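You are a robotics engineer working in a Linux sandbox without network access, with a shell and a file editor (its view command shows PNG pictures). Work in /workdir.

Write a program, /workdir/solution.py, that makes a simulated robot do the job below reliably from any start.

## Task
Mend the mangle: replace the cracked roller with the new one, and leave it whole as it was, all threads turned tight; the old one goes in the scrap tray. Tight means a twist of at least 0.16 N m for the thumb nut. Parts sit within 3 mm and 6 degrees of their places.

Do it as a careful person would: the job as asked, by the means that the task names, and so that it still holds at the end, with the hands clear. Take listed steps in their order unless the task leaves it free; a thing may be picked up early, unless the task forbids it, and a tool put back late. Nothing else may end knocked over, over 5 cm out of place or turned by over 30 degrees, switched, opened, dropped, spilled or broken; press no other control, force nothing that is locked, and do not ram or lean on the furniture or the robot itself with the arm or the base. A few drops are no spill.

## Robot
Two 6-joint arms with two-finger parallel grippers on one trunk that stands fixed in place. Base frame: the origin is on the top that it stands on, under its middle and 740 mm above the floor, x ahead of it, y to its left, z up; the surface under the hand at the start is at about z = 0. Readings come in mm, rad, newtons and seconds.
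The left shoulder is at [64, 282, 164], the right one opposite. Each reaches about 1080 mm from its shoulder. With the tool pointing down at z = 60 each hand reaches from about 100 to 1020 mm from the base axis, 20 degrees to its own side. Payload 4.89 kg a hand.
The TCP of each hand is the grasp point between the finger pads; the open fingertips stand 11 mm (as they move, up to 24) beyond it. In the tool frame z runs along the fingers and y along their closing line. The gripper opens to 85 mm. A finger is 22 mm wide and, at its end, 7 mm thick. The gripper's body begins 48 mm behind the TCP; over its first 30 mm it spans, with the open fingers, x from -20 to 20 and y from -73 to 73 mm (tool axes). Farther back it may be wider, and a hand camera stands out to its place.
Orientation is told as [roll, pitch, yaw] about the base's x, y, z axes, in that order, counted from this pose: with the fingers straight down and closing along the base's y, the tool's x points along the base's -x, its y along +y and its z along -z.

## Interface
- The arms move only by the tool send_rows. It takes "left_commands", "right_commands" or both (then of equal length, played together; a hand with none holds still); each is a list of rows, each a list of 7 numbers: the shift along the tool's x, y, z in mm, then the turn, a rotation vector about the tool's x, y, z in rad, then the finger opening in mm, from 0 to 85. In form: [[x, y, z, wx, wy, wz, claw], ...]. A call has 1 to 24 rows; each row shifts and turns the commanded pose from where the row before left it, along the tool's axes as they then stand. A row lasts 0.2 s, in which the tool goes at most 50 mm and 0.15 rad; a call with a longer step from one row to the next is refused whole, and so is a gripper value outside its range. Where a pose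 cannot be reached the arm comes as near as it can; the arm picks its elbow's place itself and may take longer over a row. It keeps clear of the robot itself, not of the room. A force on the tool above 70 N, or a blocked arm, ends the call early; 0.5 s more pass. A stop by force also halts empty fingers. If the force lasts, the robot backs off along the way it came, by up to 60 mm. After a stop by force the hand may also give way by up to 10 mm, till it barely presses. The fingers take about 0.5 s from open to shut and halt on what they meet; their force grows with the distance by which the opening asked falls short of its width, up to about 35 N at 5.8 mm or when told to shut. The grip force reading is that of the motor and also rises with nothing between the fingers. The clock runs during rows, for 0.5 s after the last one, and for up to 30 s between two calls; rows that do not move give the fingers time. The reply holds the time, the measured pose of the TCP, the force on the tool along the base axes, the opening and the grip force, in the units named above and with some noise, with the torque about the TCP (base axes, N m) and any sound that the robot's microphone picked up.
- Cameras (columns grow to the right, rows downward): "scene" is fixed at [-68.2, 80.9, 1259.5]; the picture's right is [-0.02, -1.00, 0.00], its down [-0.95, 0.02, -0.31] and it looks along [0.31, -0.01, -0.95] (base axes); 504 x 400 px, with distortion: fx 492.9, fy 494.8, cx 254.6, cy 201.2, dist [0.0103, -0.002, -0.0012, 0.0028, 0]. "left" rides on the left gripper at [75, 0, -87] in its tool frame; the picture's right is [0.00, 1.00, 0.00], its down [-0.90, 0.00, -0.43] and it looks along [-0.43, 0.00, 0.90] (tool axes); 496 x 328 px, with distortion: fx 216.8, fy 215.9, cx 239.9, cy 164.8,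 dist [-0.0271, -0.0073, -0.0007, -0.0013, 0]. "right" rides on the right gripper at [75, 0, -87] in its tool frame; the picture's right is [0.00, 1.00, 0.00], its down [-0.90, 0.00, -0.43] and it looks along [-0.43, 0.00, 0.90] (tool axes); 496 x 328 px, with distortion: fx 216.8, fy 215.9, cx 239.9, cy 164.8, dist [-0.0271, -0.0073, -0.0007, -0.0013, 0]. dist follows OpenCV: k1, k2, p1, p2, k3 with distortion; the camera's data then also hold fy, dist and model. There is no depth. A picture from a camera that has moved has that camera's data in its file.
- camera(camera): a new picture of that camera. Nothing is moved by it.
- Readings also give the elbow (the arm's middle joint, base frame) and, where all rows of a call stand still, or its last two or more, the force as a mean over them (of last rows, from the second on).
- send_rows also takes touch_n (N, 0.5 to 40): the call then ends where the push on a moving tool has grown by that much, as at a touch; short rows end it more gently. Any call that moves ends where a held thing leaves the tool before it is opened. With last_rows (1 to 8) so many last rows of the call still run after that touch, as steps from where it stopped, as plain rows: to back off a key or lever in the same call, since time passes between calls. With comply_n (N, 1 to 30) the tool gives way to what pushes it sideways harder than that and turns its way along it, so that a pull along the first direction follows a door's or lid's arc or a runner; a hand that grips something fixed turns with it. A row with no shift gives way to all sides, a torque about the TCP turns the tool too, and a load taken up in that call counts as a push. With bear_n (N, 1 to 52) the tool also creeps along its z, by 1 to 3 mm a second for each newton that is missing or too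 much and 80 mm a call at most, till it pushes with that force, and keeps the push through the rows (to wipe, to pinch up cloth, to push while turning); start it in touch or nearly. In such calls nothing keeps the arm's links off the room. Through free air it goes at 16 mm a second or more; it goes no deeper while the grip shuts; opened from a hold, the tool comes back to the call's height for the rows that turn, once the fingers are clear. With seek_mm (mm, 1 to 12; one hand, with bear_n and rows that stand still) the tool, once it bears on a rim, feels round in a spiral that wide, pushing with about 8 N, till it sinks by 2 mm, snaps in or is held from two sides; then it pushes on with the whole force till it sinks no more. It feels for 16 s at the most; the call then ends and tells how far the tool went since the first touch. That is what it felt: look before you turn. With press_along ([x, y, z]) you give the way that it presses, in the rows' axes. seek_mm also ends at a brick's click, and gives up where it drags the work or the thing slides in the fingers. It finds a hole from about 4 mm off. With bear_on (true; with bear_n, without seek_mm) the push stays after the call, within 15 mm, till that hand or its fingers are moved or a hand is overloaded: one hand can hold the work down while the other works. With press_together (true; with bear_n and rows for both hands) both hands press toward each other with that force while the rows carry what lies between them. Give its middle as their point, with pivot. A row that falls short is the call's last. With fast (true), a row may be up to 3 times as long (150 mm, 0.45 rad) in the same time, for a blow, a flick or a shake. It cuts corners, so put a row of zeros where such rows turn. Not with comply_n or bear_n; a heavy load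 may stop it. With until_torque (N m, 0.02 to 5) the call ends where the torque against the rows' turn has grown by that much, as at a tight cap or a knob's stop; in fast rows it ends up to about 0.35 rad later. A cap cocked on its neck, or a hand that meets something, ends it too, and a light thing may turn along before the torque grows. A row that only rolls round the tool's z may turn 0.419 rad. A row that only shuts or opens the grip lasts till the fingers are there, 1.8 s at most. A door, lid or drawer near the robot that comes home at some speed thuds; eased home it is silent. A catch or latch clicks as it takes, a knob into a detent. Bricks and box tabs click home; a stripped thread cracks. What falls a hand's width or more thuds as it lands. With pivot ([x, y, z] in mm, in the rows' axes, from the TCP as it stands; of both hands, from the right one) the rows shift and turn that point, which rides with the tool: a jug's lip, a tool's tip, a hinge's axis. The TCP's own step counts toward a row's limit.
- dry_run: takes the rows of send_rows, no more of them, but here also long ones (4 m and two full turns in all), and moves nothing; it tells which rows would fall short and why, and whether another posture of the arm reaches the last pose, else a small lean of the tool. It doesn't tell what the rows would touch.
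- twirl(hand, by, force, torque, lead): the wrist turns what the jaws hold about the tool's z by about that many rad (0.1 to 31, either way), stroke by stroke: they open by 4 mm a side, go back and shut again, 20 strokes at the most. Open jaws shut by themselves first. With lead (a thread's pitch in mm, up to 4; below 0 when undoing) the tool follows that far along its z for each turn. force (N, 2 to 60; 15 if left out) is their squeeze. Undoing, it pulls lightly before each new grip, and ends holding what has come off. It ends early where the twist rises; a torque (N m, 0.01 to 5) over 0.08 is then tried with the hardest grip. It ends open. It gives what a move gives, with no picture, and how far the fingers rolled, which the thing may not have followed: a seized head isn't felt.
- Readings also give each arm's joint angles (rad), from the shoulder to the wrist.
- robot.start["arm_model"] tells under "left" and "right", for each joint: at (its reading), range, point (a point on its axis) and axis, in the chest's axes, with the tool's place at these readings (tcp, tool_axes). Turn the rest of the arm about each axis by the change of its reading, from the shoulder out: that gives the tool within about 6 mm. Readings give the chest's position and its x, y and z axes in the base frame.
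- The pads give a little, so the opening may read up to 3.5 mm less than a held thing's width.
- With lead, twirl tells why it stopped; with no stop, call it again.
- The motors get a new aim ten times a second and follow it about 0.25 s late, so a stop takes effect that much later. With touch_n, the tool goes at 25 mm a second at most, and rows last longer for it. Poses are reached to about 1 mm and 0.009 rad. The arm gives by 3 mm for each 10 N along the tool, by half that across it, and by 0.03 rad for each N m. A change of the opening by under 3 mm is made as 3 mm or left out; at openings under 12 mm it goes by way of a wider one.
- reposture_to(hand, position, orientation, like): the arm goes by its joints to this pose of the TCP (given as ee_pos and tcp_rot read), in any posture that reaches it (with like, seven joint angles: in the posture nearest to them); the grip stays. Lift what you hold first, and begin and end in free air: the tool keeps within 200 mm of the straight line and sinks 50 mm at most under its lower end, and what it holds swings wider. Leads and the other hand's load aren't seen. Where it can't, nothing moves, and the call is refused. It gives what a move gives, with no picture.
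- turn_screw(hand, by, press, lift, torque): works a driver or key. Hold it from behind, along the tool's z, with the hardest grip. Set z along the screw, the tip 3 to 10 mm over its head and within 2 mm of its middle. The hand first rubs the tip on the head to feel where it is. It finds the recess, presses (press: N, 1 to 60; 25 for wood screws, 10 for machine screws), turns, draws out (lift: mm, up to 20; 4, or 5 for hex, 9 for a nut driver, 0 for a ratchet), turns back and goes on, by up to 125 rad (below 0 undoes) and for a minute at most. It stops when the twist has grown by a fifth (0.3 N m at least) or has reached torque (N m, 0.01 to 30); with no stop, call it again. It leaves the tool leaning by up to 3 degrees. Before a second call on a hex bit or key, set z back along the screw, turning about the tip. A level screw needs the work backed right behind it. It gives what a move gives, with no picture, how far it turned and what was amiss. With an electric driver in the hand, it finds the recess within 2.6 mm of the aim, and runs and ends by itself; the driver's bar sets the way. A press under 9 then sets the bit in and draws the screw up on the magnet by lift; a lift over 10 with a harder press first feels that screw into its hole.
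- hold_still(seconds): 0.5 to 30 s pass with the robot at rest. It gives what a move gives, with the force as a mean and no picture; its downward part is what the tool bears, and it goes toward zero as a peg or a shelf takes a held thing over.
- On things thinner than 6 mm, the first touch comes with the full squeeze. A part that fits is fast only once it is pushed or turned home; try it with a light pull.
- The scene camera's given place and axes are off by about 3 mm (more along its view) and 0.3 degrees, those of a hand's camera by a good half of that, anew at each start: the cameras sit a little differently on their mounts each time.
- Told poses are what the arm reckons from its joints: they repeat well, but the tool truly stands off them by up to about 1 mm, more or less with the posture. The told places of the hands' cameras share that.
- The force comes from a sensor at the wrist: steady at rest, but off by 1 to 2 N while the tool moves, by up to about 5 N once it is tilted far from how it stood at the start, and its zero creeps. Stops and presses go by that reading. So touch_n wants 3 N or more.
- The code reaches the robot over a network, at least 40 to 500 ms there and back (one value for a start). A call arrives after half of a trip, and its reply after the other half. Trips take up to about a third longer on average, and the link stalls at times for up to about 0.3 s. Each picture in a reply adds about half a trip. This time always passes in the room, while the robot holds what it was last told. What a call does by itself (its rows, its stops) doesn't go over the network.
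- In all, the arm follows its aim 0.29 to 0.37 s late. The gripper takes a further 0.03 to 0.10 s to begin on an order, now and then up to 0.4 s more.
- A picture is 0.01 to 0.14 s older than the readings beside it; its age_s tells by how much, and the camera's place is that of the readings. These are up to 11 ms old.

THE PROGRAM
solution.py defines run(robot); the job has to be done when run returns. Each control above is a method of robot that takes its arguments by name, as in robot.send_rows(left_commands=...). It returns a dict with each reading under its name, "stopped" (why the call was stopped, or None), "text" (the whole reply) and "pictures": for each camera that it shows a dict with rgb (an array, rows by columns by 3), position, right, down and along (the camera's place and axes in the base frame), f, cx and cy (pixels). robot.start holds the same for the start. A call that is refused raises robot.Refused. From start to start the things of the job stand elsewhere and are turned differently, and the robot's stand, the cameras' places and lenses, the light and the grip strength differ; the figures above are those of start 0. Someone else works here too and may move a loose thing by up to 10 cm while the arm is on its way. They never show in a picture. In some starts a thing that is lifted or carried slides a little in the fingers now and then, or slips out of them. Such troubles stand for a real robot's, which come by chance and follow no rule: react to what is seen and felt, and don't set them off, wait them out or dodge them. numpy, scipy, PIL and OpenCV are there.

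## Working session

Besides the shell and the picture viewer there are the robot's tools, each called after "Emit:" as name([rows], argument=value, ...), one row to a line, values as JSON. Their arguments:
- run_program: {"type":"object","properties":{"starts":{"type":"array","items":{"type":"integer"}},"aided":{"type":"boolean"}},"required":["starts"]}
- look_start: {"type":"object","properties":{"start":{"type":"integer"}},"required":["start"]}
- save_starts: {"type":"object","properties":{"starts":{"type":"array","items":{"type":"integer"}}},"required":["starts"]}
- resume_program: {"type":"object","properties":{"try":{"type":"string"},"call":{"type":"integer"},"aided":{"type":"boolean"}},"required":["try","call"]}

Start 0 reads:
t: 0.0
left_ee_pos: [474.9, 299.2, 447.1]
left_tcp_rot: [-0.002, 0.0, 0.001]
left_wrist_force: [0.2, 0.2, 0.3]
left_ft_torque: [-0.02, 0.03, -0.01]
left_opening: 85.1
left_grip_force: 0.2
left_joint angles: [-0.033, -0.159, 0.0, 1.457, 1.3, 1.569, -0.031]
left_elbow: [-7.1, 410.9, 584.0]
right_ee_pos: [374.8, -102.3, 488.7]
right_tcp_rot: [0.0, 0.0, 0.0]
right_wrist_force: [0.0, -0.1, 0.1]
right_ft_torque: [0.01, 0.0, 0.01]
right_opening: 85.1
right_grip_force: 0.0
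right_joint angles: [0.485, -0.089, 0.0, 1.285, 1.196, 1.571, 0.487]
right_elbow: [22.9, -431.1, 587.0]
chest position: [0.1, -0.0, 164.0]
chest axes: [[1.0, -0.0002, 0.0], [0.0002, 1.0, 0.0], [0.0, 0.0, 1.0]]
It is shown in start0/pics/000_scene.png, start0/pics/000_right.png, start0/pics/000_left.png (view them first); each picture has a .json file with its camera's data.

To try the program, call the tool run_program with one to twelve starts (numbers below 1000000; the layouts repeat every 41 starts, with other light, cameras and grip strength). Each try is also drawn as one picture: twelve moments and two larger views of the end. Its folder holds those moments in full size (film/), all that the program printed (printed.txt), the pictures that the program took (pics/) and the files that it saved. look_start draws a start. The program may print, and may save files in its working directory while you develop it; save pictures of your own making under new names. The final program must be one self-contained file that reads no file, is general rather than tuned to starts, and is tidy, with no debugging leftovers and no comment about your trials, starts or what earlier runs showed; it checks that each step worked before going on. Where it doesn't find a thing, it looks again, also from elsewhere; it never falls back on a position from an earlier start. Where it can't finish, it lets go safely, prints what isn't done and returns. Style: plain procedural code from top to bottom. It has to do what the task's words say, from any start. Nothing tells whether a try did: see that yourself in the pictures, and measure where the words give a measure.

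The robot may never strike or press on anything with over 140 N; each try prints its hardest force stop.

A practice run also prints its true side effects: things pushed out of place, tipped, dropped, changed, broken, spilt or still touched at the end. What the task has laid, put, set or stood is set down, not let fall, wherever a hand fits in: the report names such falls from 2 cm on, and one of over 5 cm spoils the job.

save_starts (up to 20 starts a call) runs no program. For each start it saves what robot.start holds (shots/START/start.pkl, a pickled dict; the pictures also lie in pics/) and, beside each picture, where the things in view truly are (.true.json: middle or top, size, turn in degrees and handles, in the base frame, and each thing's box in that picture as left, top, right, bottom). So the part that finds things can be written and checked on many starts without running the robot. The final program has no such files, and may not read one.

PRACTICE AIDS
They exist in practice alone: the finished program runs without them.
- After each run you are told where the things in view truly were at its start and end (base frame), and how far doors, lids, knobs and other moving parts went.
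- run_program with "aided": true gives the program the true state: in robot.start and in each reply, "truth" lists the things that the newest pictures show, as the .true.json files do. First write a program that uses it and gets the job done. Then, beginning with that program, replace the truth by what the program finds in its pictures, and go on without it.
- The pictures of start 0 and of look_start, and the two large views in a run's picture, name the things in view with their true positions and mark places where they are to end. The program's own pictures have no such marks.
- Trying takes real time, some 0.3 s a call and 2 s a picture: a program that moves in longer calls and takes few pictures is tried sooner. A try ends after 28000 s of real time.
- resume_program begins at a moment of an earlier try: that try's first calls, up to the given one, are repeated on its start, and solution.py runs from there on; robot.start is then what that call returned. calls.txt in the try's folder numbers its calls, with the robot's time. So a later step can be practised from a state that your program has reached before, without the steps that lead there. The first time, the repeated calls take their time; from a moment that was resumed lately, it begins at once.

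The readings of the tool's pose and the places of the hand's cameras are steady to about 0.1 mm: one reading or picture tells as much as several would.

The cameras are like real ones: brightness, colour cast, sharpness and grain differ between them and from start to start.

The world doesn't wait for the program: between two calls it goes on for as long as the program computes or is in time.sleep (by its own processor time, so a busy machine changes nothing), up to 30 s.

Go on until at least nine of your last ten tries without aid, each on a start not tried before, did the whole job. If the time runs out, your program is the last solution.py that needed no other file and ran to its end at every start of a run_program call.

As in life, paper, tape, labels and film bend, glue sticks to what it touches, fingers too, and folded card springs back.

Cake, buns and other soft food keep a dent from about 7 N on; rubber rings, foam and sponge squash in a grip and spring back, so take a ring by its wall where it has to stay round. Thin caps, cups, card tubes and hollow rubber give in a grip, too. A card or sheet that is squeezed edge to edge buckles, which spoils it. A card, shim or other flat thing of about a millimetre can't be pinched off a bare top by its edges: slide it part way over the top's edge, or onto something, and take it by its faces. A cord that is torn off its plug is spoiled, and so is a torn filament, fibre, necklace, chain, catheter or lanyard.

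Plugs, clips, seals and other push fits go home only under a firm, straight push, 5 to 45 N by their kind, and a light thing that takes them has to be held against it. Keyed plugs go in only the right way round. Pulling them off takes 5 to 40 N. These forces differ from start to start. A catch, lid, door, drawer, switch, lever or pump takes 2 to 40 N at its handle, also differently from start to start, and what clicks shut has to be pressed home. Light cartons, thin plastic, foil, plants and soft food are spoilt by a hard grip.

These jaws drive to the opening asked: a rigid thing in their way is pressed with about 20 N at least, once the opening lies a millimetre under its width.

```bash
cd /workdir; ls -laR . | head -50; cat start0/pics/*.json; nproc; python3 -V; pip list 2>/dev/null | head -50
```

```text
.:
total 16
drwxr-xr-x  4 agent agent 4096 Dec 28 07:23 .
drwxr-xr-x 22 root  root  4096 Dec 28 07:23 ..
drwxr-xr-x  2 agent agent 4096 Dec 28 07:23 pics
drwxr-xr-x  3 agent agent 4096 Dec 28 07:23 start0

./pics:
total 8
drwxr-xr-x 2 agent agent 4096 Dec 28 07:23 .
drwxr-xr-x 4 agent agent 4096 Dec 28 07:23 ..

./start0:
total 12
drwxr-xr-x 3 agent agent 4096 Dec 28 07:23 .
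drwxr-xr-x 4 agent agent 4096 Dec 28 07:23 ..
drwxr-xr-x 2 agent agent 4096 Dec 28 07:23 pics

./start0/pics:
total 756
drwxr-xr-x 2 agent agent   4096 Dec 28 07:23 .
drwxr-xr-x 3 agent agent   4096 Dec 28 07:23 ..
-rw-r--r-- 1 agent agent    272 Jan  1  1970 000_left.json
-rw-r--r-- 1 agent agent 227343 Jan  1  1970 000_left.png
-rw-r--r-- 1 agent agent    276 Jan  1  1970 000_right.json
-rw-r--r-- 1 agent agent 226730 Jan  1  1970 000_right.png
-rw-r--r-- 1 agent agent    274 Jan  1  1970 000_scene.json
-rw-r--r-- 1 agent agent 290846 Jan  1  1970 000_scene.png
{"position": [400.1, 298.3, 534.4], "right": [-0.0005, 1.0, -0.0011], "down": [0.9023, 0.001, 0.431], "along": [0.431, -0.0008, -0.9023], "f": 216.8, "cx": 239.9, "cy": 164.8, "fy": 215.9, "dist": [-0.0271, -0.0073, -0.0007, -0.0013, 0], "model": "radial", "age_s": 0.049}{"position": [299.4, -101.1, 574.7], "right": [0.0017, 1.0, -0.0007], "down": [0.9028, -0.0013, 0.4302], "along": [0.4302, -0.0014, -0.9028], "f": 216.8, "cx": 239.9, "cy": 164.8, "fy": 215.9, "dist": [-0.0271, -0.0073, -0.0007, -0.0013, 0], "model": "radial", "age_s": 0.044}{"position": [-68.2, 80.9, 1259.5], "right": [-0.0213, -0.9998, 0.0], "down": [-0.9511, 0.0203, -0.3083], "along": [0.3083, -0.0066, -0.9513], "f": 492.9, "cx": 254.6, "cy": 201.2, "fy": 494.8, "dist": [0.0103, -0.002, -0.0012, 0.0028, 0], "model": "radial", "age_s": 0.062}2
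Python 3.13.15
```

View /workdir/start0/pics/000_scene.png

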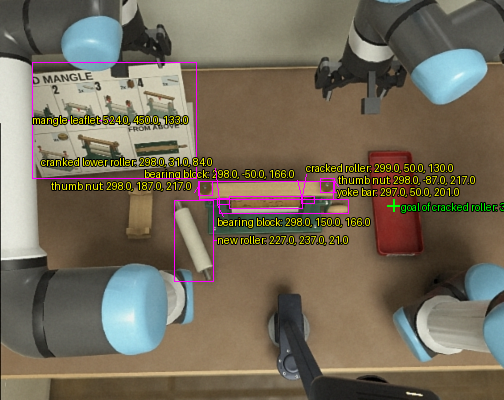

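View /workdir/start0/pics/000_right.png

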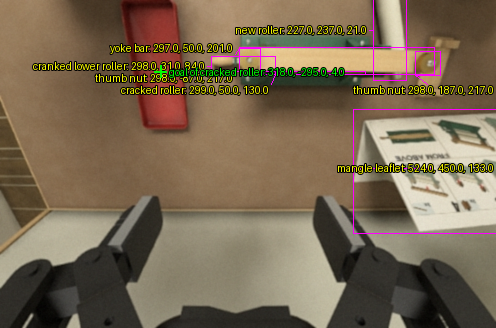

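View /workdir/start0/pics/000_left.png

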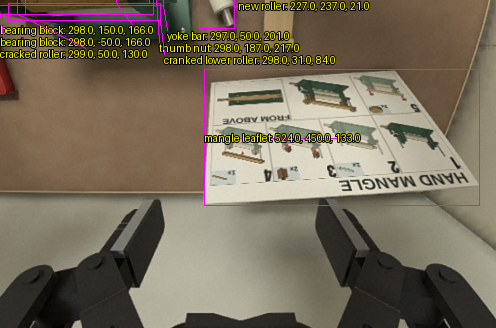

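Emit:
save_starts(starts=[0,1,2,3,4,5,6,7,8,9,10,11,12,13,14,15,16,17,18,19])

```text
shots/0: start.pkl, pics/000_scene.true.json, pics/000_right.true.json, pics/000_left.true.json
shots/1: start.pkl, pics/000_scene.true.json, pics/000_right.true.json, pics/000_left.true.json
shots/2: start.pkl, pics/000_scene.true.json, pics/000_right.true.json, pics/000_left.true.json
shots/3: start.pkl, pics/000_scene.true.json, pics/000_right.true.json, pics/000_left.true.json
shots/4: start.pkl, pics/000_scene.true.json, pics/000_right.true.json, pics/000_left.true.json
shots/5: start.pkl, pics/000_scene.true.json, pics/000_right.true.json, pics/000_left.true.json
shots/6: start.pkl, pics/000_scene.true.json, pics/000_right.true.json, pics/000_left.true.json
shots/7: start.pkl, pics/000_scene.true.json, pics/000_right.true.json, pics/000_left.true.json
shots/8: start.pkl, pics/000_scene.true.json, pics/000_right.true.json, pics/000_left.true.json
shots/9: start.pkl, pics/000_scene.true.json, pics/000_right.true.json, pics/000_left.true.json
shots/10: start.pkl, pics/000_scene.true.json, pics/000_right.true.json, pics/000_left.true.json
shots/11: start.pkl, pics/000_scene.true.json, pics/000_right.true.json, pics/000_left.true.json
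shots/12: start.pkl, pics/000_scene.true.json, pics/000_right.true.json, pics/000_left.true.json
shots/13: start.pkl, pics/000_scene.true.json, pics/000_right.true.json, pics/000_left.true.json
shots/14: start.pkl, pics/000_scene.true.json, pics/000_right.true.json, pics/000_left.true.json
shots/15: start.pkl, pics/000_scene.true.json, pics/000_right.true.json, pics/000_left.true.json
shots/16: start.pkl, pics/000_scene.true.json, pics/000_right.true.json, pics/000_left.true.json
shots/17: start.pkl, pics/000_scene.true.json, pics/000_right.true.json, pics/000_left.true.json
shots/18: start.pkl, pics/000_scene.true.json, pics/000_right.true.json, pics/000_left.true.json
shots/19: start.pkl, pics/000_scene.true.json, pics/000_right.true.json, pics/000_left.true.json
```

Emit:
look_start(start=1)

```text
t: 0.0
left_ee_pos: [381.8, -71.2, 423.2]
left_tcp_rot: [0.0, 0.0, 0.0]
left_wrist_force: [-0.3, 0.1, 0.1]
left_ft_torque: [-0.01, -0.06, 0.0]
left_opening: 85.3
left_grip_force: 0.1
left_joint angles: [0.761, 0.211, 0.0, 1.14, 1.351, 1.571, 0.761]
left_elbow: [120.1, 353.9, 580.1]
right_ee_pos: [458.3, -516.2, 437.5]
right_tcp_rot: [0.0, 0.0, 0.002]
right_wrist_force: [0.1, 0.0, 0.1]
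right_ft_torque: [0.0, 0.01, 0.0]
right_opening: 85.3
right_grip_force: 0.0
right_joint angles: [-0.572, -0.218, 0.0, 1.529, 1.311, 1.571, -0.572]
right_elbow: [-13.1, -364.1, 578.8]
chest position: [0.4, 0.1, 164.1]
chest axes: [[1.0, 0.0006, 0.0], [-0.0006, 1.0, 0.0], [0.0, 0.0, 1.0]]
pictures: runs/002_start1/pics/000_scene.png, runs/002_start1/pics/000_right.png, runs/002_start1/pics/000_left.png
```

```bash
cd /workdir; cat shots/0/pics/000_scene.true.json; echo; cat shots/1/pics/000_scene.true.json; echo; python3 -c "
import pickle
s=pickle.load(open('shots/0/start.pkl','rb'))
for k,v in s.items():
    if k=='pictures':
        for c,p in v.items(): print(c,{a:(b if a!='rgb' else b.shape) for a,b in p.items()})
    else: print(k,':',v)
"; python3 -c "import cv2,scipy,numpy,PIL;print(cv2.__version__,scipy.__version__,numpy.__version__,PIL.__version__)"; python3 -c "import matplotlib"; free -g
```

```text
{"time_s": 0.0, "things": [{"name": "new roller", "centre": [227.0, 237.0, 21.0], "size": [228.0, 42.0, 42.0], "yaw": 23.0, "tilt": 0, "foot_top_z": [0.0, 42.0], "box": [174, 200, 213, 281]}, {"name": "bearing block", "centre": [298.0, 150.0, 166.0], "size": [25.0, 32.0, 54.0], "yaw": -90.0, "tilt": 2, "foot_top_z": [139.0, 193.0], "box": [217, 198, 229, 204]}, {"name": "bearing block", "centre": [298.0, -50.0, 166.0], "size": [25.0, 32.0, 54.0], "yaw": -90.0, "tilt": 2, "foot_top_z": [139.0, 193.0], "box": [301, 196, 314, 203]}, {"name": "yoke bar", "centre": [297.0, 50.0, 201.0], "size": [304.0, 32.0, 16.0], "yaw": -90.0, "tilt": 2, "foot_top_z": [193.0, 209.0], "box": [199, 181, 333, 199]}, {"name": "thumb nut", "centre": [298.0, 187.0, 217.0], "size": [30.0, 30.0, 16.0], "yaw": -90.0, "tilt": 0, "foot_top_z": [209.0, 225.0], "box": [198, 181, 212, 195]}, {"name":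 "thumb nut", "centre": [298.0, -87.0, 217.0], "size": [30.0, 30.0, 16.0], "yaw": -90.0, "tilt": 0, "foot_top_z": [209.0, 225.0], "box": [320, 178, 334, 192]}, {"name": "cracked roller", "centre": [299.0, 50.0, 130.0], "size": [228.0, 42.0, 42.0], "yaw": -90.0, "tilt": 1, "foot_top_z": [109.0, 152.0], "box": [229, 196, 302, 208]}, {"name": "scrap", "top": [318.0, -295.0, 4.0], "size": [109.0, 274.0], "yaw": -90.0}, {"name": "mangle leaflet", "centre": [524.0, 450.0, 133.0], "size": [420.0, 193.0, 265.0], "yaw": -86.0, "tilt": 0, "foot_top_z": [0.0, 265.0], "box": [32, 62, 196, 178]}, {"name": "cranked lower roller", "centre": [298.0, 31.0, 84.0], "moves": "turns", "axis": [0.0, -1.0, 0.0], "pivot": [298.0, 50.0, 88.0], "now": 0.0, "shut_open": [0.0, 360.0], "box": [219, 199, 348, 213]}]}
{"time_s": 0.0, "things": [{"name": "new roller", "centre": [398.0, 16.0, 21.0], "size": [228.0, 42.0, 42.0], "yaw": 171.0, "tilt": 95, "foot_top_z": [-2.0, 44.0], "box": [147, 189, 171, 212]}, {"name": "bearing block", "centre": [349.0, -150.0, 166.0], "size": [25.0, 32.0, 54.0], "yaw": -90.0, "tilt": 0, "foot_top_z": [139.0, 193.0], "box": [172, 184, 189, 203]}, {"name": "bearing block", "centre": [349.0, -349.0, 166.0], "size": [25.0, 32.0, 54.0], "yaw": -90.0, "tilt": 0, "foot_top_z": [139.0, 193.0], "box": [230, 215, 247, 234]}, {"name": "yoke bar", "centre": [348.0, -249.0, 201.0], "size": [304.0, 32.0, 16.0], "yaw": -90.0, "tilt": 0, "foot_top_z": [193.0, 209.0], "box": [160, 170, 259, 225]}, {"name": "thumb nut", "centre": [348.0, -113.0, 217.0], "size": [30.0, 30.0, 16.0], "yaw": -90.0, "tilt": 0, "foot_top_z": [209.0, 225.0], "box": [161, 163, 174, 174]}, {"name": "thumb nut", "centre": [349.0, -387.0, 217.0], "size": [30.0, 30.0, 16.0], "yaw": -90.0, "tilt": 0, "foot_top_z": [209.0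, 225.0], "box": [243, 204, 257, 216]}, {"name": "cracked roller", "centre": [348.0, -249.0, 130.0], "size": [228.0, 42.0, 42.0], "yaw": -90.0, "tilt": 18, "foot_top_z": [103.0, 156.0], "box": [180, 196, 245, 238]}, {"name": "scrap", "top": [369.0, -595.0, 4.0], "size": [109.0, 274.0], "yaw": -90.0}, {"name": "cranked lower roller", "centre": [348.0, -269.0, 84.0], "moves": "turns", "axis": [0.0, -1.0, 0.0], "pivot": [348.0, -250.0, 88.0], "now": -12.3, "shut_open": [0.0, 360.0], "box": [182, 213, 275, 288]}, {"name": "mangle leaflet", "centre": [629.0, 49.0, 133.0], "size": [420.0, 193.0, 265.0], "yaw": -90.0, "tilt": 0, "foot_top_z": [0.0, 265.0], "box": [143, 92, 268, 202]}, {"name": "roller cradle", "centre": [358.0, 80.0, 13.0], "size": [140.0, 60.0, 26.0], "yaw": 0.0, "tilt": 0, "foot_top_z": [0.0, 26.0], "box": [142, 185, 158, 200]}, {"name": "scrap tray", "centre": [369.0, -595.0, 15.0], "size": [115.0, 280.0, 30.0], "yaw": -90.0, "tilt": 0, "foot_top_z": [0.0, 30.0], "box": [272, 260, 374, 365]}]}
stopped : None
text : t: 0.0
left_ee_pos: [474.9, 299.2, 447.1]
left_tcp_rot: [-0.002, 0.0, 0.001]
left_wrist_force: [0.2, 0.2, 0.3]
left_ft_torque: [-0.02, 0.03, -0.01]
left_opening: 85.1
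left_grip_force: 0.2
left_joint angles: [-0.033, -0.159, 0.0, 1.457, 1.3, 1.569, -0.031]
left_elbow: [-7.1, 410.9, 584.0]
right_ee_pos: [374.8, -102.3, 488.7]
right_tcp_rot: [0.0, 0.0, 0.0]
right_wrist_force: [0.0, -0.1, 0.1]
right_ft_torque: [0.01, 0.0, 0.01]
right_opening: 85.1
right_grip_force: 0.0
right_joint angles: [0.485, -0.089, 0.0, 1.285, 1.196, 1.571, 0.487]
right_elbow: [22.9, -431.1, 587.0]
chest position: [0.1, -0.0, 164.0]
chest axes: [[1.0, -0.0002, 0.0], [0.0002, 1.0, 0.0], [0.0, 0.0, 1.0]]
t : 0.0
left_ee_pos : [474.9, 299.2, 447.1]
left_tcp_rot : [-0.002, 0.0, 0.001]
left_wrist_force : [0.2, 0.2, 0.3]
left_ft_torque : [-0.02, 0.03, -0.01]
left_opening : 85.1
left_grip_force : 0.2
left_joint angles : [-0.033, -0.159, 0.0, 1.457, 1.3, 1.569, -0.031]
left_elbow : [-7.1, 410.9, 584.0]
right_ee_pos : [374.8, -102.3, 488.7]
right_tcp_rot : [0.0, 0.0, 0.0]
right_wrist_force : [0.0, -0.1, 0.1]
right_ft_torque : [0.01, 0.0, 0.01]
right_opening : 85.1
right_grip_force : 0.0
right_joint angles : [0.485, -0.089, 0.0, 1.285, 1.196, 1.571, 0.487]
right_elbow : [22.9, -431.1, 587.0]
chest position : [0.1, -0.0, 164.0]
chest axes : [[1.0, -0.0002, 0.0], [0.0002, 1.0, 0.0], [0.0, 0.0, 1.0]]
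scene {'position': array([ -68.2,   80.9, 1259.5]), 'right': array([-0.0213, -0.9998,  0.    ]), 'down': array([-0.9511,  0.0203, -0.3083]), 'along': array([ 0.3083, -0.0066, -0.9513]), 'f': 492.9, 'cx': 254.6, 'cy': 201.2, 'fy': 494.8, 'dist': array([ 0.0103, -0.002 , -0.0012,  0.0028,  0.    ]), 'model': 'radial', 'age_s': 0.062, 'rgb': (400, 504, 3)}
right {'position': array([ 299.4, -101.1,  574.7]), 'right': array([ 1.7e-03,  1.0e+00, -7.0e-04]), 'down': array([ 0.9028, -0.0013,  0.4302]), 'along': array([ 0.4302, -0.0014, -0.9028]), 'f': 216.8, 'cx': 239.9, 'cy': 164.8, 'fy': 215.9, 'dist': array([-0.0271, -0.0073, -0.0007, -0.0013,  0.    ]), 'model': 'radial', 'age_s': 0.044, 'rgb': (328, 496, 3)}
left {'position': array([400.1, 298.3, 534.4]), 'right': array([-5.0e-04,  1.0e+00, -1.1e-03]), 'down': array([0.9023, 0.001 , 0.431 ]), 'along': array([ 4.310e-01, -8.000e-04, -9.023e-01]), 'f': 216.8, 'cx': 239.9, 'cy': 164.8, 'fy': 215.9, 'dist': array([-0.0271, -0.0073, -0.0007, -0.0013,  0.    ]), 'model': 'radial', 'age_s': 0.049, 'rgb': (328, 496, 3)}
arm_model : {'left': {'at': [-0.03299, -0.15848, 0.00017, 1.45752, 1.29957, 1.56975, -0.03159], 'range': [[-2.96706, 2.96706], [-1.65806, 1.95477], [0.0, 0.0], [0.03491, 2.86234], [-1.15192, 4.76475], [-2.96706, 2.96706], [-3.05433, 3.05433]], 'point': [[60.0, 420.0, 0.0], [64.6, 282.1, 0.0], [64.6, 282.1, 0.0], [-6.8, 410.8, 419.7], [370.6, 423.3, 525.0], [374.8, 296.3, 525.0], [474.8, 299.5, 425.0]], 'axis': [[0.0, 0.0, -1.0], [-0.033, 0.9995, 0.0], [0.0, 0.0, 0.0], [-0.033, 0.9995, 0.0], [0.033, -0.9995, 0.0], [0.9995, 0.033, 0.0005], [-0.0006, 0.001, 1.0]], 'slides': [False, False, False, False, False, False, False], 'tcp': [474.8, 299.4, 283.0], 'tool_axes': [[-1.0, -0.0015, -0.0006], [-0.0015, 1.0, -0.001], [0.0006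, -0.001, -1.0]]}, 'right': {'at': [0.48555, -0.08919, 0.0, 1.28491, 1.19538, 1.57062, 0.48625], 'range': [[-2.96706, 2.96706], [-1.65806, 1.95477], [0.0, 0.0], [0.03491, 2.86234], [-1.15192, 4.76475], [-2.96706, 2.96706], [-3.05433, 3.05433]], 'point': [[60.0, -420.0, 0.0], [-4.4, -298.0, 0.0], [-4.4, -298.0, 0.0], [23.3, -431.5, 423.3], [345.9, -261.2, 566.9], [286.6, -148.9, 566.9], [375.0, -102.2, 466.9]], 'axis': [[0.0, 0.0, 1.0], [-0.4667, 0.8844, 0.0], [0.0, 0.0, 0.0], [-0.4667, 0.8844, 0.0], [0.4667, -0.8844, 0.0], [-0.8844, -0.4667, 0.0004], [-0.0004, -0.0001, -1.0]], 'slides': [False, False, False, False, False, False, False], 'tcp': [374.9, -102.3, 324.9], 'tool_axes': [[-1.0, 0.0006, 0.0004], [0.0006, 1.0, -0.0001], [-0.0004, -0.0001, -1.0]]}}
4.12.0 1.16.1 2.3.5 12.3.0
               total        used        free      shared  buff/cache   available
Mem:               3           0           3           0           0           3
Swap:              0           0           0Traceback (most recent call last):
  File "<string>", line 1, in <module>
    import matplotlib
ModuleNotFoundError: No module named 'matplotlib'
```

Emit:
save_starts(starts=[20,21,22,23,24,25,26,27,28,29])

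```text
shots/20: start.pkl, pics/000_scene.true.json, pics/000_right.true.json, pics/000_left.true.json
shots/21: start.pkl, pics/000_scene.true.json, pics/000_right.true.json, pics/000_left.true.json
shots/22: start.pkl, pics/000_scene.true.json, pics/000_right.true.json, pics/000_left.true.json
shots/23: start.pkl, pics/000_scene.true.json, pics/000_right.true.json, pics/000_left.true.json
shots/24: start.pkl, pics/000_scene.true.json, pics/000_right.true.json, pics/000_left.true.json
shots/25: start.pkl, pics/000_scene.true.json, pics/000_right.true.json, pics/000_left.true.json
shots/26: start.pkl, pics/000_scene.true.json, pics/000_right.true.json, pics/000_left.true.json
shots/27: start.pkl, pics/000_scene.true.json, pics/000_right.true.json, pics/000_left.true.json
shots/28: start.pkl, pics/000_scene.true.json, pics/000_right.true.json, pics/000_left.true.json
shots/29: start.pkl, pics/000_scene.true.json, pics/000_right.true.json, pics/000_left.true.json
```

Emit:
save_starts(starts=[30,31,32,33,34,35,36,37,38,39,40])

```text
shots/30: start.pkl, pics/000_scene.true.json, pics/000_right.true.json, pics/000_left.true.json
shots/31: start.pkl, pics/000_scene.true.json, pics/000_right.true.json, pics/000_left.true.json
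shots/32: start.pkl, pics/000_scene.true.json, pics/000_right.true.json, pics/000_left.true.json
shots/33: start.pkl, pics/000_scene.true.json, pics/000_right.true.json, pics/000_left.true.json
shots/34: start.pkl, pics/000_scene.true.json, pics/000_right.true.json, pics/000_left.true.json
shots/35: start.pkl, pics/000_scene.true.json, pics/000_right.true.json, pics/000_left.true.json
shots/36: start.pkl, pics/000_scene.true.json, pics/000_right.true.json, pics/000_left.true.json
shots/37: start.pkl, pics/000_scene.true.json, pics/000_right.true.json, pics/000_left.true.json
shots/38: start.pkl, pics/000_scene.true.json, pics/000_right.true.json, pics/000_left.true.json
shots/39: start.pkl, pics/000_scene.true.json, pics/000_right.true.json, pics/000_left.true.json
shots/40: start.pkl, pics/000_scene.true.json, pics/000_right.true.json, pics/000_left.true.json
```

```bash
cd /workdir; mkdir -p dev; cat > dev/summ.py <<'E'
import json,pickle,glob,sys
import numpy as np
for s in range(41):
    th={}
    for c in ['scene','left','right']:
        for t in json.load(open(f'shots/{s}/pics/000_{c}.true.json'))['things']:
            key=(t['name'],tuple(t.get('centre',t.get('top'))))
            th[key]=t
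    st=pickle.load(open(f'shots/{s}/start.pkl','rb'))
    out=f"{s}: L{st['left_ee_pos']} R{st['right_ee_pos']} cam{st['pictures']['scene']['position']} {st['pictures']['scene']['rgb'].shape} {st['pictures']['left']['rgb'].shape}\n    "
    for k,t in sorted(th.items()):
        if t['name'] in('bearing block','thumb nut','scrap'): continue
        out+=f"{t['name'][:9]}{[int(x) for x in k[1]]}y{t.get('yaw',t.get('axis'))}"+(f"s{[int(x) for x in t['size']]}" if t['name'] in('yoke bar','new roller') and t['size'] not in([304,32,16],[228,42,42]) else '')+'; '
    print(out)
E
python3 dev/summ.py
```

```text
0: L[474.9, 299.2, 447.1] R[374.8, -102.3, 488.7] cam[ -68.2   80.9 1259.5] (400, 504, 3) (328, 496, 3)
    cracked r[299, 50, 130]y-90.0; cranked l[298, 31, 84]y[0.0, -1.0, 0.0]; mangle le[524, 450, 133]y-86.0; new rolle[227, 237, 21]y23.0; yoke bar[297, 50, 201]y-90.0; 
1: L[381.8, -71.2, 423.2] R[458.3, -516.2, 437.5] cam[-215.7 -847.8  815.8] (400, 504, 3) (328, 496, 3)
    cracked r[348, -249, 130]y-90.0; cranked l[348, -269, 84]y[0.0, -1.0, 0.0]; mangle le[629, 49, 133]y-90.0; new rolle[398, 16, 21]y171.0; roller cr[358, 80, 13]y0.0; scrap tra[369, -595, 15]y-90.0; yoke bar[348, -249, 201]y-90.0; 
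2: L[451.3, 146.7, 438.4] R[424.2, -214.1, 486.0] cam[   5.  -527.2 1022.3] (400, 504, 3) (328, 496, 3)
    cracked r[349, 0, 130]y-90.0; cranked l[348, -19, 84]y[0.0, -1.0, 0.0]; new rolle[443, 188, 21]y173.0; yoke bar[347, 0, 201]y-90.0; 
3: L[443.1, 170.3, 433.8] R[409.4, -239.6, 467.2] cam[-195.7 -158.8 1553.3] (400, 504, 3) (328, 496, 3)
    cracked r[299, 0, 130]y-90.0; cranked l[298, -19, 84]y[0.0, -1.0, 0.0]; mangle le[529, 370, 133]y-86.0; new rolle[238, 227, 21]y17.0; yoke bar[297, 0, 201]y-90.0; 
4: L[399.6, 394.5, 451.9] R[474.2, -21.6, 420.2] cam[-156.7 -320.7 1020.2] (400, 504, 3) (328, 496, 3)
    cracked r[249, 150, 130]y-90.0; cranked l[248, 131, 84]y[0.0, -1.0, 0.0]; mangle le[550, 499, 133]y-86.0; new rolle[331, 318, 21]y120.0; yoke bar[247, 150, 201]y-90.0; 
5: L[393.7, 485.5, 460.3] R[470.6, 60.4, 417.5] cam[-181.6  818.1  858.5] (400, 504, 3) (328, 496, 3)
    cracked r[249, 150, 130]y-90.0; cranked l[248, 131, 84]y[0.0, -1.0, 0.0]; mangle le[508, 432, 133]y-93.0; new rolle[326, 296, 21]y96.0; yoke bar[247, 150, 201]y-90.0; 
6: L[512.5, 228.0, 426.5] R[371.1, -115.3, 513.3] cam[  61.6 -732.1  747.8] (400, 504, 3) (328, 496, 3)
    cracked r[349, 50, 130]y-90.0; cranked l[348, 31, 84]y[0.0, -1.0, 0.0]; mangle le[633, 376, 133]y-78.0; new rolle[313, 307, 21]y32.0; yoke bar[347, 50, 201]y-90.0; 
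7: L[491.4, 269.8, 443.9] R[355.8, -156.3, 514.6] cam[ -66.3  511.8 1011.6] (400, 504, 3) (328, 496, 3)
    cracked r[349, 50, 130]y-90.0; mangle le[619, 281, 133]y-89.0; new rolle[447, 131, 21]y98.0; yoke bar[347, 50, 201]y-90.0; 
8: L[373.1, 108.1, 464.8] R[337.2, -193.4, 508.8] cam[-171.7 -592.5 1369.5] (400, 504, 3) (328, 496, 3)
    cracked r[299, 0, 130]y-90.0; cranked l[298, -19, 84]y[0.0, -1.0, 0.0]; new rolle[371, 235, 21]y-174.0; yoke bar[297, 0, 201]y-90.0; 
9: L[362.0, 140.3, 480.0] R[356.8, -154.0, 499.5] cam[-189.  -329.8 1090.9] (400, 504, 3) (328, 496, 3)
    cracked r[299, 50, 130]y-90.0; cranked l[298, 31, 84]y[0.0, -1.0, 0.0]; new rolle[209, 173, 21]y87.0; yoke bar[297, 50, 201]y-90.0; 
10: L[379.2, 84.5, 440.9] R[339.3, -188.8, 512.8] cam[-180.9 -568.2  957. ] (400, 504, 3) (328, 496, 3)
    cracked r[298, -50, 130]y-90.0; cranked l[298, -69, 84]y[0.0, -1.0, 0.0]; new rolle[355, 255, 36]y6.0; yoke bar[298, -50, 201]y-90.0; 
11: L[355.6, 156.7, 477.8] R[376.9, -93.0, 457.9] cam[-356.4  523.1 1319.2] (400, 504, 3) (328, 496, 3)
    cracked r[349, 50, 130]y-90.0; cranked l[348, 31, 84]y[0.0, -1.0, 0.0]; new rolle[284, 322, 21]y-171.0; yoke bar[347, 50, 201]y-90.0; 
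12: L[363.6, 136.8, 508.2] R[435.5, -187.8, 440.6] cam[-192.1 -800.3  589.9] (400, 504, 3) (328, 496, 3)
    cracked r[349, -50, 130]y-90.0; cranked l[348, -69, 84]y[0.0, -1.0, 0.0]; new rolle[370, 371, 21]y2.0; yoke bar[347, -50, 201]y-90.0; 
13: L[476.1, 296.7, 445.7] R[372.6, -109.1, 483.4] cam[-569.8 -435.4  476. ] (400, 504, 3) (328, 496, 3)
    cracked r[348, 50, 130]y-90.0; cranked l[348, 31, 84]y[0.0, -1.0, 0.0]; mangle le[572, 439, 133]y-106.0; new rolle[283, 329, 36]y-13.0; yoke bar[348, 50, 201]y-90.0; 
14: L[376.9, 96.0, 447.6] R[477.1, -384.6, 435.0] cam[-104.7  -21.3  840.8] (400, 504, 3) (328, 496, 3)
    cracked r[299, -50, 130]y-90.0; cranked l[298, -69, 84]y[0.0, -1.0, 0.0]; mangle le[540, 202, 133]y-93.0; new rolle[232, 152, 21]y5.0; yoke bar[297, -50, 201]y-90.0; 
15: L[373.1, 107.5, 500.7] R[481.8, -288.2, 412.0] cam[  77.5 -817.   781.6] (400, 504, 3) (328, 496, 3)
    cracked r[299, 0, 130]y-90.0; cranked l[298, -19, 84]y[0.0, -1.0, 0.0]; new rolle[204, 167, 21]y-127.0; scrap tra[318, -345, 15]y-90.0; yoke bar[297, 0, 201]y-90.0; 
16: L[338.4, 190.2, 509.8] R[372.7, -109.0, 511.5] cam[-113.  -502.7  929.5] (400, 504, 3) (328, 496, 3)
    cracked r[348, 50, 130]y-90.0; new rolle[512, 250, 21]y106.0; yoke bar[348, 50, 201]y-90.0; 
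17: L[437.4, 186.4, 446.3] R[334.5, -197.0, 515.6] cam[-334.5 -607.3 1308.9] (400, 504, 3) (328, 496, 3)
    cracked r[299, 0, 130]y-90.0; cranked l[298, -19, 84]y[0.0, -1.0, 0.0]; mangle le[553, 345, 133]y-94.0; new rolle[277, 201, 21]y169.0; yoke bar[297, 0, 201]y-90.0; 
18: L[389.2, -1.6, 471.0] R[309.2, -468.7, 505.5] cam[-389.8 -956.4 1129.4] (400, 504, 3) (328, 496, 3)
    cracked r[348, -249, 130]y-90.0; new rolle[293, 12, 21]y17.0; yoke bar[348, -251, 201]y-90.0; 
19: L[483.3, 284.8, 462.9] R[379.2, -85.8, 423.8] cam[-248.7 -540.9 1289.6] (400, 504, 3) (328, 496, 3)
    cracked r[349, 50, 130]y-90.0; cranked l[348, 31, 84]y[0.0, -1.0, 0.0]; mangle le[659, 354, 133]y-86.0; new rolle[387, 258, 21]y-4.0; yoke bar[347, 50, 201]y-90.0; 
20: L[377.4, 90.5, 472.3] R[420.3, -222.8, 467.0] cam[-354.3 -650.9 1315.2] (400, 504, 3) (328, 496, 3)
    cracked r[299, 0, 130]y-90.0; cranked l[298, -19, 84]y[0.0, -1.0, 0.0]; new rolle[202, 159, 21]y-114.0; yoke bar[297, 0, 201]y-90.0; 
21: L[490.6, 271.4, 437.4] R[380.3, -79.3, 435.7] cam[-177.1 -739.5  531.1] (400, 504, 3) (328, 496, 3)
    cracked r[349, 50, 130]y-90.0; cranked l[348, 31, 84]y[0.0, -1.0, 0.0]; mangle le[647, 410, 133]y-96.0; new rolle[323, 283, 21]y9.0; yoke bar[347, 50, 201]y-90.0; 
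22: L[432.6, 194.4, 470.3] R[369.4, -118.3, 499.2] cam[-462.  -497.5  675.2] (400, 504, 3) (328, 496, 3)
    cracked r[349, 50, 130]y-90.0; cranked l[348, 31, 84]y[0.0, -1.0, 0.0]; new rolle[271, 258, 21]y174.0; yoke bar[347, 50, 201]y-90.0; 
23: L[346.6, 174.5, 511.7] R[366.8, -126.7, 493.4] cam[-202.8  235.1 1546.5] (400, 504, 3) (328, 496, 3)
    cracked r[349, 50, 130]y-90.0; cranked l[348, 31, 84]y[0.0, -1.0, 0.0]; new rolle[344, 265, 21]y155.0; yoke bar[347, 50, 201]y-90.0; 
24: L[469.5, 306.0, 445.2] R[455.3, -134.4, 414.7] cam[-9.410e+01  8.000e-01  8.467e+02] (400, 504, 3) (328, 496, 3)
    cracked r[349, 50, 130]y-90.0; cranked l[348, 31, 84]y[0.0, -1.0, 0.0]; mangle le[653, 425, 133]y-90.0; new rolle[422, 295, 21]y-173.0; scrap tra[368, -295, 15]y-90.0; yoke bar[347, 50, 201]y-90.0; 
25: L[471.9, 303.4, 453.5] R[367.8, -123.9, 482.1] cam[-161.5 -758.8  541.4] (400, 504, 3) (328, 496, 3)
    cracked r[298, 50, 130]y-90.0; cranked l[298, 31, 84]y[0.0, -1.0, 0.0]; mangle le[583, 479, 133]y-84.0; new rolle[331, 373, 36]y35.0; yoke bar[298, 50, 201]y-90.0; 
26: L[508.3, 237.7, 428.9] R[365.7, -130.6, 520.5] cam[ -29.6 -361.5 1081.4] (400, 504, 3) (328, 496, 3)
    cracked r[348, 50, 130]y-90.0; cranked l[348, 31, 84]y[0.0, -1.0, 0.0]; mangle le[651, 436, 133]y-84.0; new rolle[352, 316, 36]y-14.0; yoke bar[348, 50, 201]y-90.0; 
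27: L[398.4, 258.7, 415.9] R[369.3, -120.9, 494.0] cam[-92.2   6.2 849. ] (400, 504, 3) (328, 496, 3)
    cracked r[348, 50, 130]y-90.0; cranked l[348, 31, 84]y[0.0, -1.0, 0.0]; mangle le[664, 403, 133]y-90.0; new rolle[442, 308, 36]y28.0; roller cr[442, 308, 13]y28.0; yoke bar[348, 50, 201]y-90.0; 
28: L[516.5, 218.4, 421.2] R[370.8, -116.6, 480.9] cam[-108.8  129.1 1181.7] (400, 504, 3) (328, 496, 3)
    cracked r[349, 50, 130]y-90.0; cranked l[348, 31, 84]y[0.0, -1.0, 0.0]; mangle le[595, 332, 133]y-87.0; new rolle[274, 246, 21]y15.0; yoke bar[347, 50, 201]y-90.0; 
29: L[370.4, 118.0, 465.8] R[355.2, -156.8, 460.0] cam[ -30.2 -864.2  650.4] (400, 504, 3) (328, 496, 3)
    cracked r[299, -50, 130]y-90.0; cranked l[298, -69, 84]y[0.0, -1.0, 0.0]; new rolle[335, 369, 21]y5.0; yoke bar[297, -50, 201]y-90.0; 
30: L[467.4, 81.5, 391.7] R[460.1, -321.1, 467.0] cam[-213.8 -540.6 1383.3] (400, 504, 3) (328, 496, 3)
    cracked r[349, -50, 130]y-90.0; cranked l[348, -69, 84]y[0.0, -1.0, 0.0]; mangle le[674, 314, 133]y-93.0; new rolle[552, 116, 21]y-81.0; roller cr[358, 280, 13]y0.0; yoke bar[347, -50, 201]y-90.0; 
31: L[421.9, 369.0, 502.6] R[474.0, -25.3, 391.2] cam[-475.8 -513.1 1145.3] (400, 504, 3) (328, 496, 3)
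    cracked r[249, 150, 130]y-90.0; cranked l[248, 131, 84]y[0.0, -1.0, 0.0]; new rolle[479, 154, 21]y-91.0; yoke bar[247, 150, 201]y-90.0; 
32: L[512.8, 281.5, 433.4] R[474.1, 21.0, 421.2] cam[-139.5  831.   927.9] (400, 504, 3) (328, 496, 3)
    cracked r[199, 200, 130]y-90.0; mangle le[481, 499, 133]y-97.0; new rolle[341, 305, 21]y-100.0; yoke bar[197, 200, 201]y-90.0; 
33: L[369.9, 421.5, 421.9] R[388.0, 18.5, 475.6] cam[-151.6 -230.4 1037.3] (400, 504, 3) (328, 496, 3)
    cracked r[249, 250, 130]y-90.0; cranked l[248, 231, 84]y[0.0, -1.0, 0.0]; mangle le[556, 633, 133]y-92.0; new rolle[312, 509, 21]y-5.0; yoke bar[247, 250, 201]y-90.0; 
34: L[444.1, 166.7, 425.1] R[445.0, -166.7, 419.2] cam[  10.  -155.  1193.9] (400, 504, 3) (328, 496, 3)
    cracked r[298, 0, 130]y-90.0; cranked l[298, -19, 84]y[0.0, -1.0, 0.0]; mangle le[553, 263, 133]y-78.0; new rolle[249, 240, 36]y6.0; yoke bar[298, 0, 201]y-90.0; 
35: L[458.4, 124.4, 425.1] R[467.0, -311.4, 450.4] cam[ -25.6 -540.  1048.1] (400, 504, 3) (328, 496, 3)
    cracked r[299, -50, 130]y-90.0; cranked l[298, -69, 84]y[0.0, -1.0, 0.0]; mangle le[572, 290, 133]y-79.0; new rolle[305, 367, 21]y-1.0; yoke bar[297, -50, 201]y-90.0; 
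36: L[447.4, 158.9, 449.5] R[495.2, -263.3, 442.6] cam[ -977.3 -1038.2   897.6] (400, 504, 3) (328, 496, 3)
    cracked r[299, 0, 130]y-90.0; cranked l[298, -19, 84]y[0.0, -1.0, 0.0]; new rolle[273, 233, 21]y-171.0; yoke bar[297, 0, 201]y-90.0; 
37: L[438.6, 463.9, 468.5] R[386.6, 37.6, 462.1] cam[-181.2  854.4  986.4] (400, 504, 3) (328, 496, 3)
    cracked r[248, 250, 130]y-90.0; cranked l[248, 231, 84]y[0.0, -1.0, 0.0]; mangle le[524, 581, 133]y-96.0; new rolle[389, 389, 21]y105.0; yoke bar[248, 250, 201]y-90.0; 
38: L[475.1, -2.8, 447.0] R[349.1, -438.8, 486.5] cam[-117.   226.7 1008.1] (400, 504, 3) (328, 496, 3)
    cracked r[348, -249, 130]y-90.0; cranked l[348, -269, 84]y[0.0, -1.0, 0.0]; mangle le[639, 70, 133]y-80.0; new rolle[345, 18, 21]y-168.0; yoke bar[349, -251, 201]y-90.0; 
39: L[379.1, 84.1, 450.5] R[428.6, -203.5, 440.7] cam[-98.6  -4.  842.7] (400, 504, 3) (328, 496, 3)
    cracked r[299, 0, 130]y-90.0; cranked l[298, -19, 84]y[0.0, -1.0, 0.0]; mangle le[560, 255, 133]y-95.0; new rolle[245, 138, 33]y-171.0; yoke bar[297, 0, 201]y-90.0; 
40: L[511.5, 231.2, 424.7] R[378.9, -86.2, 475.4] cam[-189.3 -724.5  556.1] (400, 504, 3) (328, 496, 3)
    cracked r[349, 50, 130]y-90.0; cranked l[348, 31, 84]y[0.0, -1.0, 0.0]; mangle le[619, 424, 133]y-94.0; new rolle[341, 259, 21]y174.0; yoke bar[347, 50, 201]y-90.0; 
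```

```bash
cd /workdir; cat > dev/mont.py <<'E'
import pickle,cv2,numpy as np,sys
for k,(a,b) in enumerate([(0,12),(12,24),(24,36),(36,41)]):
    ims=[]
    for s in range(a,b):
        st=pickle.load(open(f'shots/{s}/start.pkl','rb'))
        im=st['pictures']['scene']['rgb'][:,:,::-1].copy()
        cv2.putText(im,str(s),(5,25),0,0.9,(0,255,255),2)
        ims.append(im)
    while len(ims)%4: ims.append(ims[0]*0)
    cv2.imwrite(f'dev/m{k}.png',np.vstack([np.hstack(ims[i:i+4]) for i in range(0,len(ims),4)]))
E
python3 dev/mont.py
```

```text
(no output)
```

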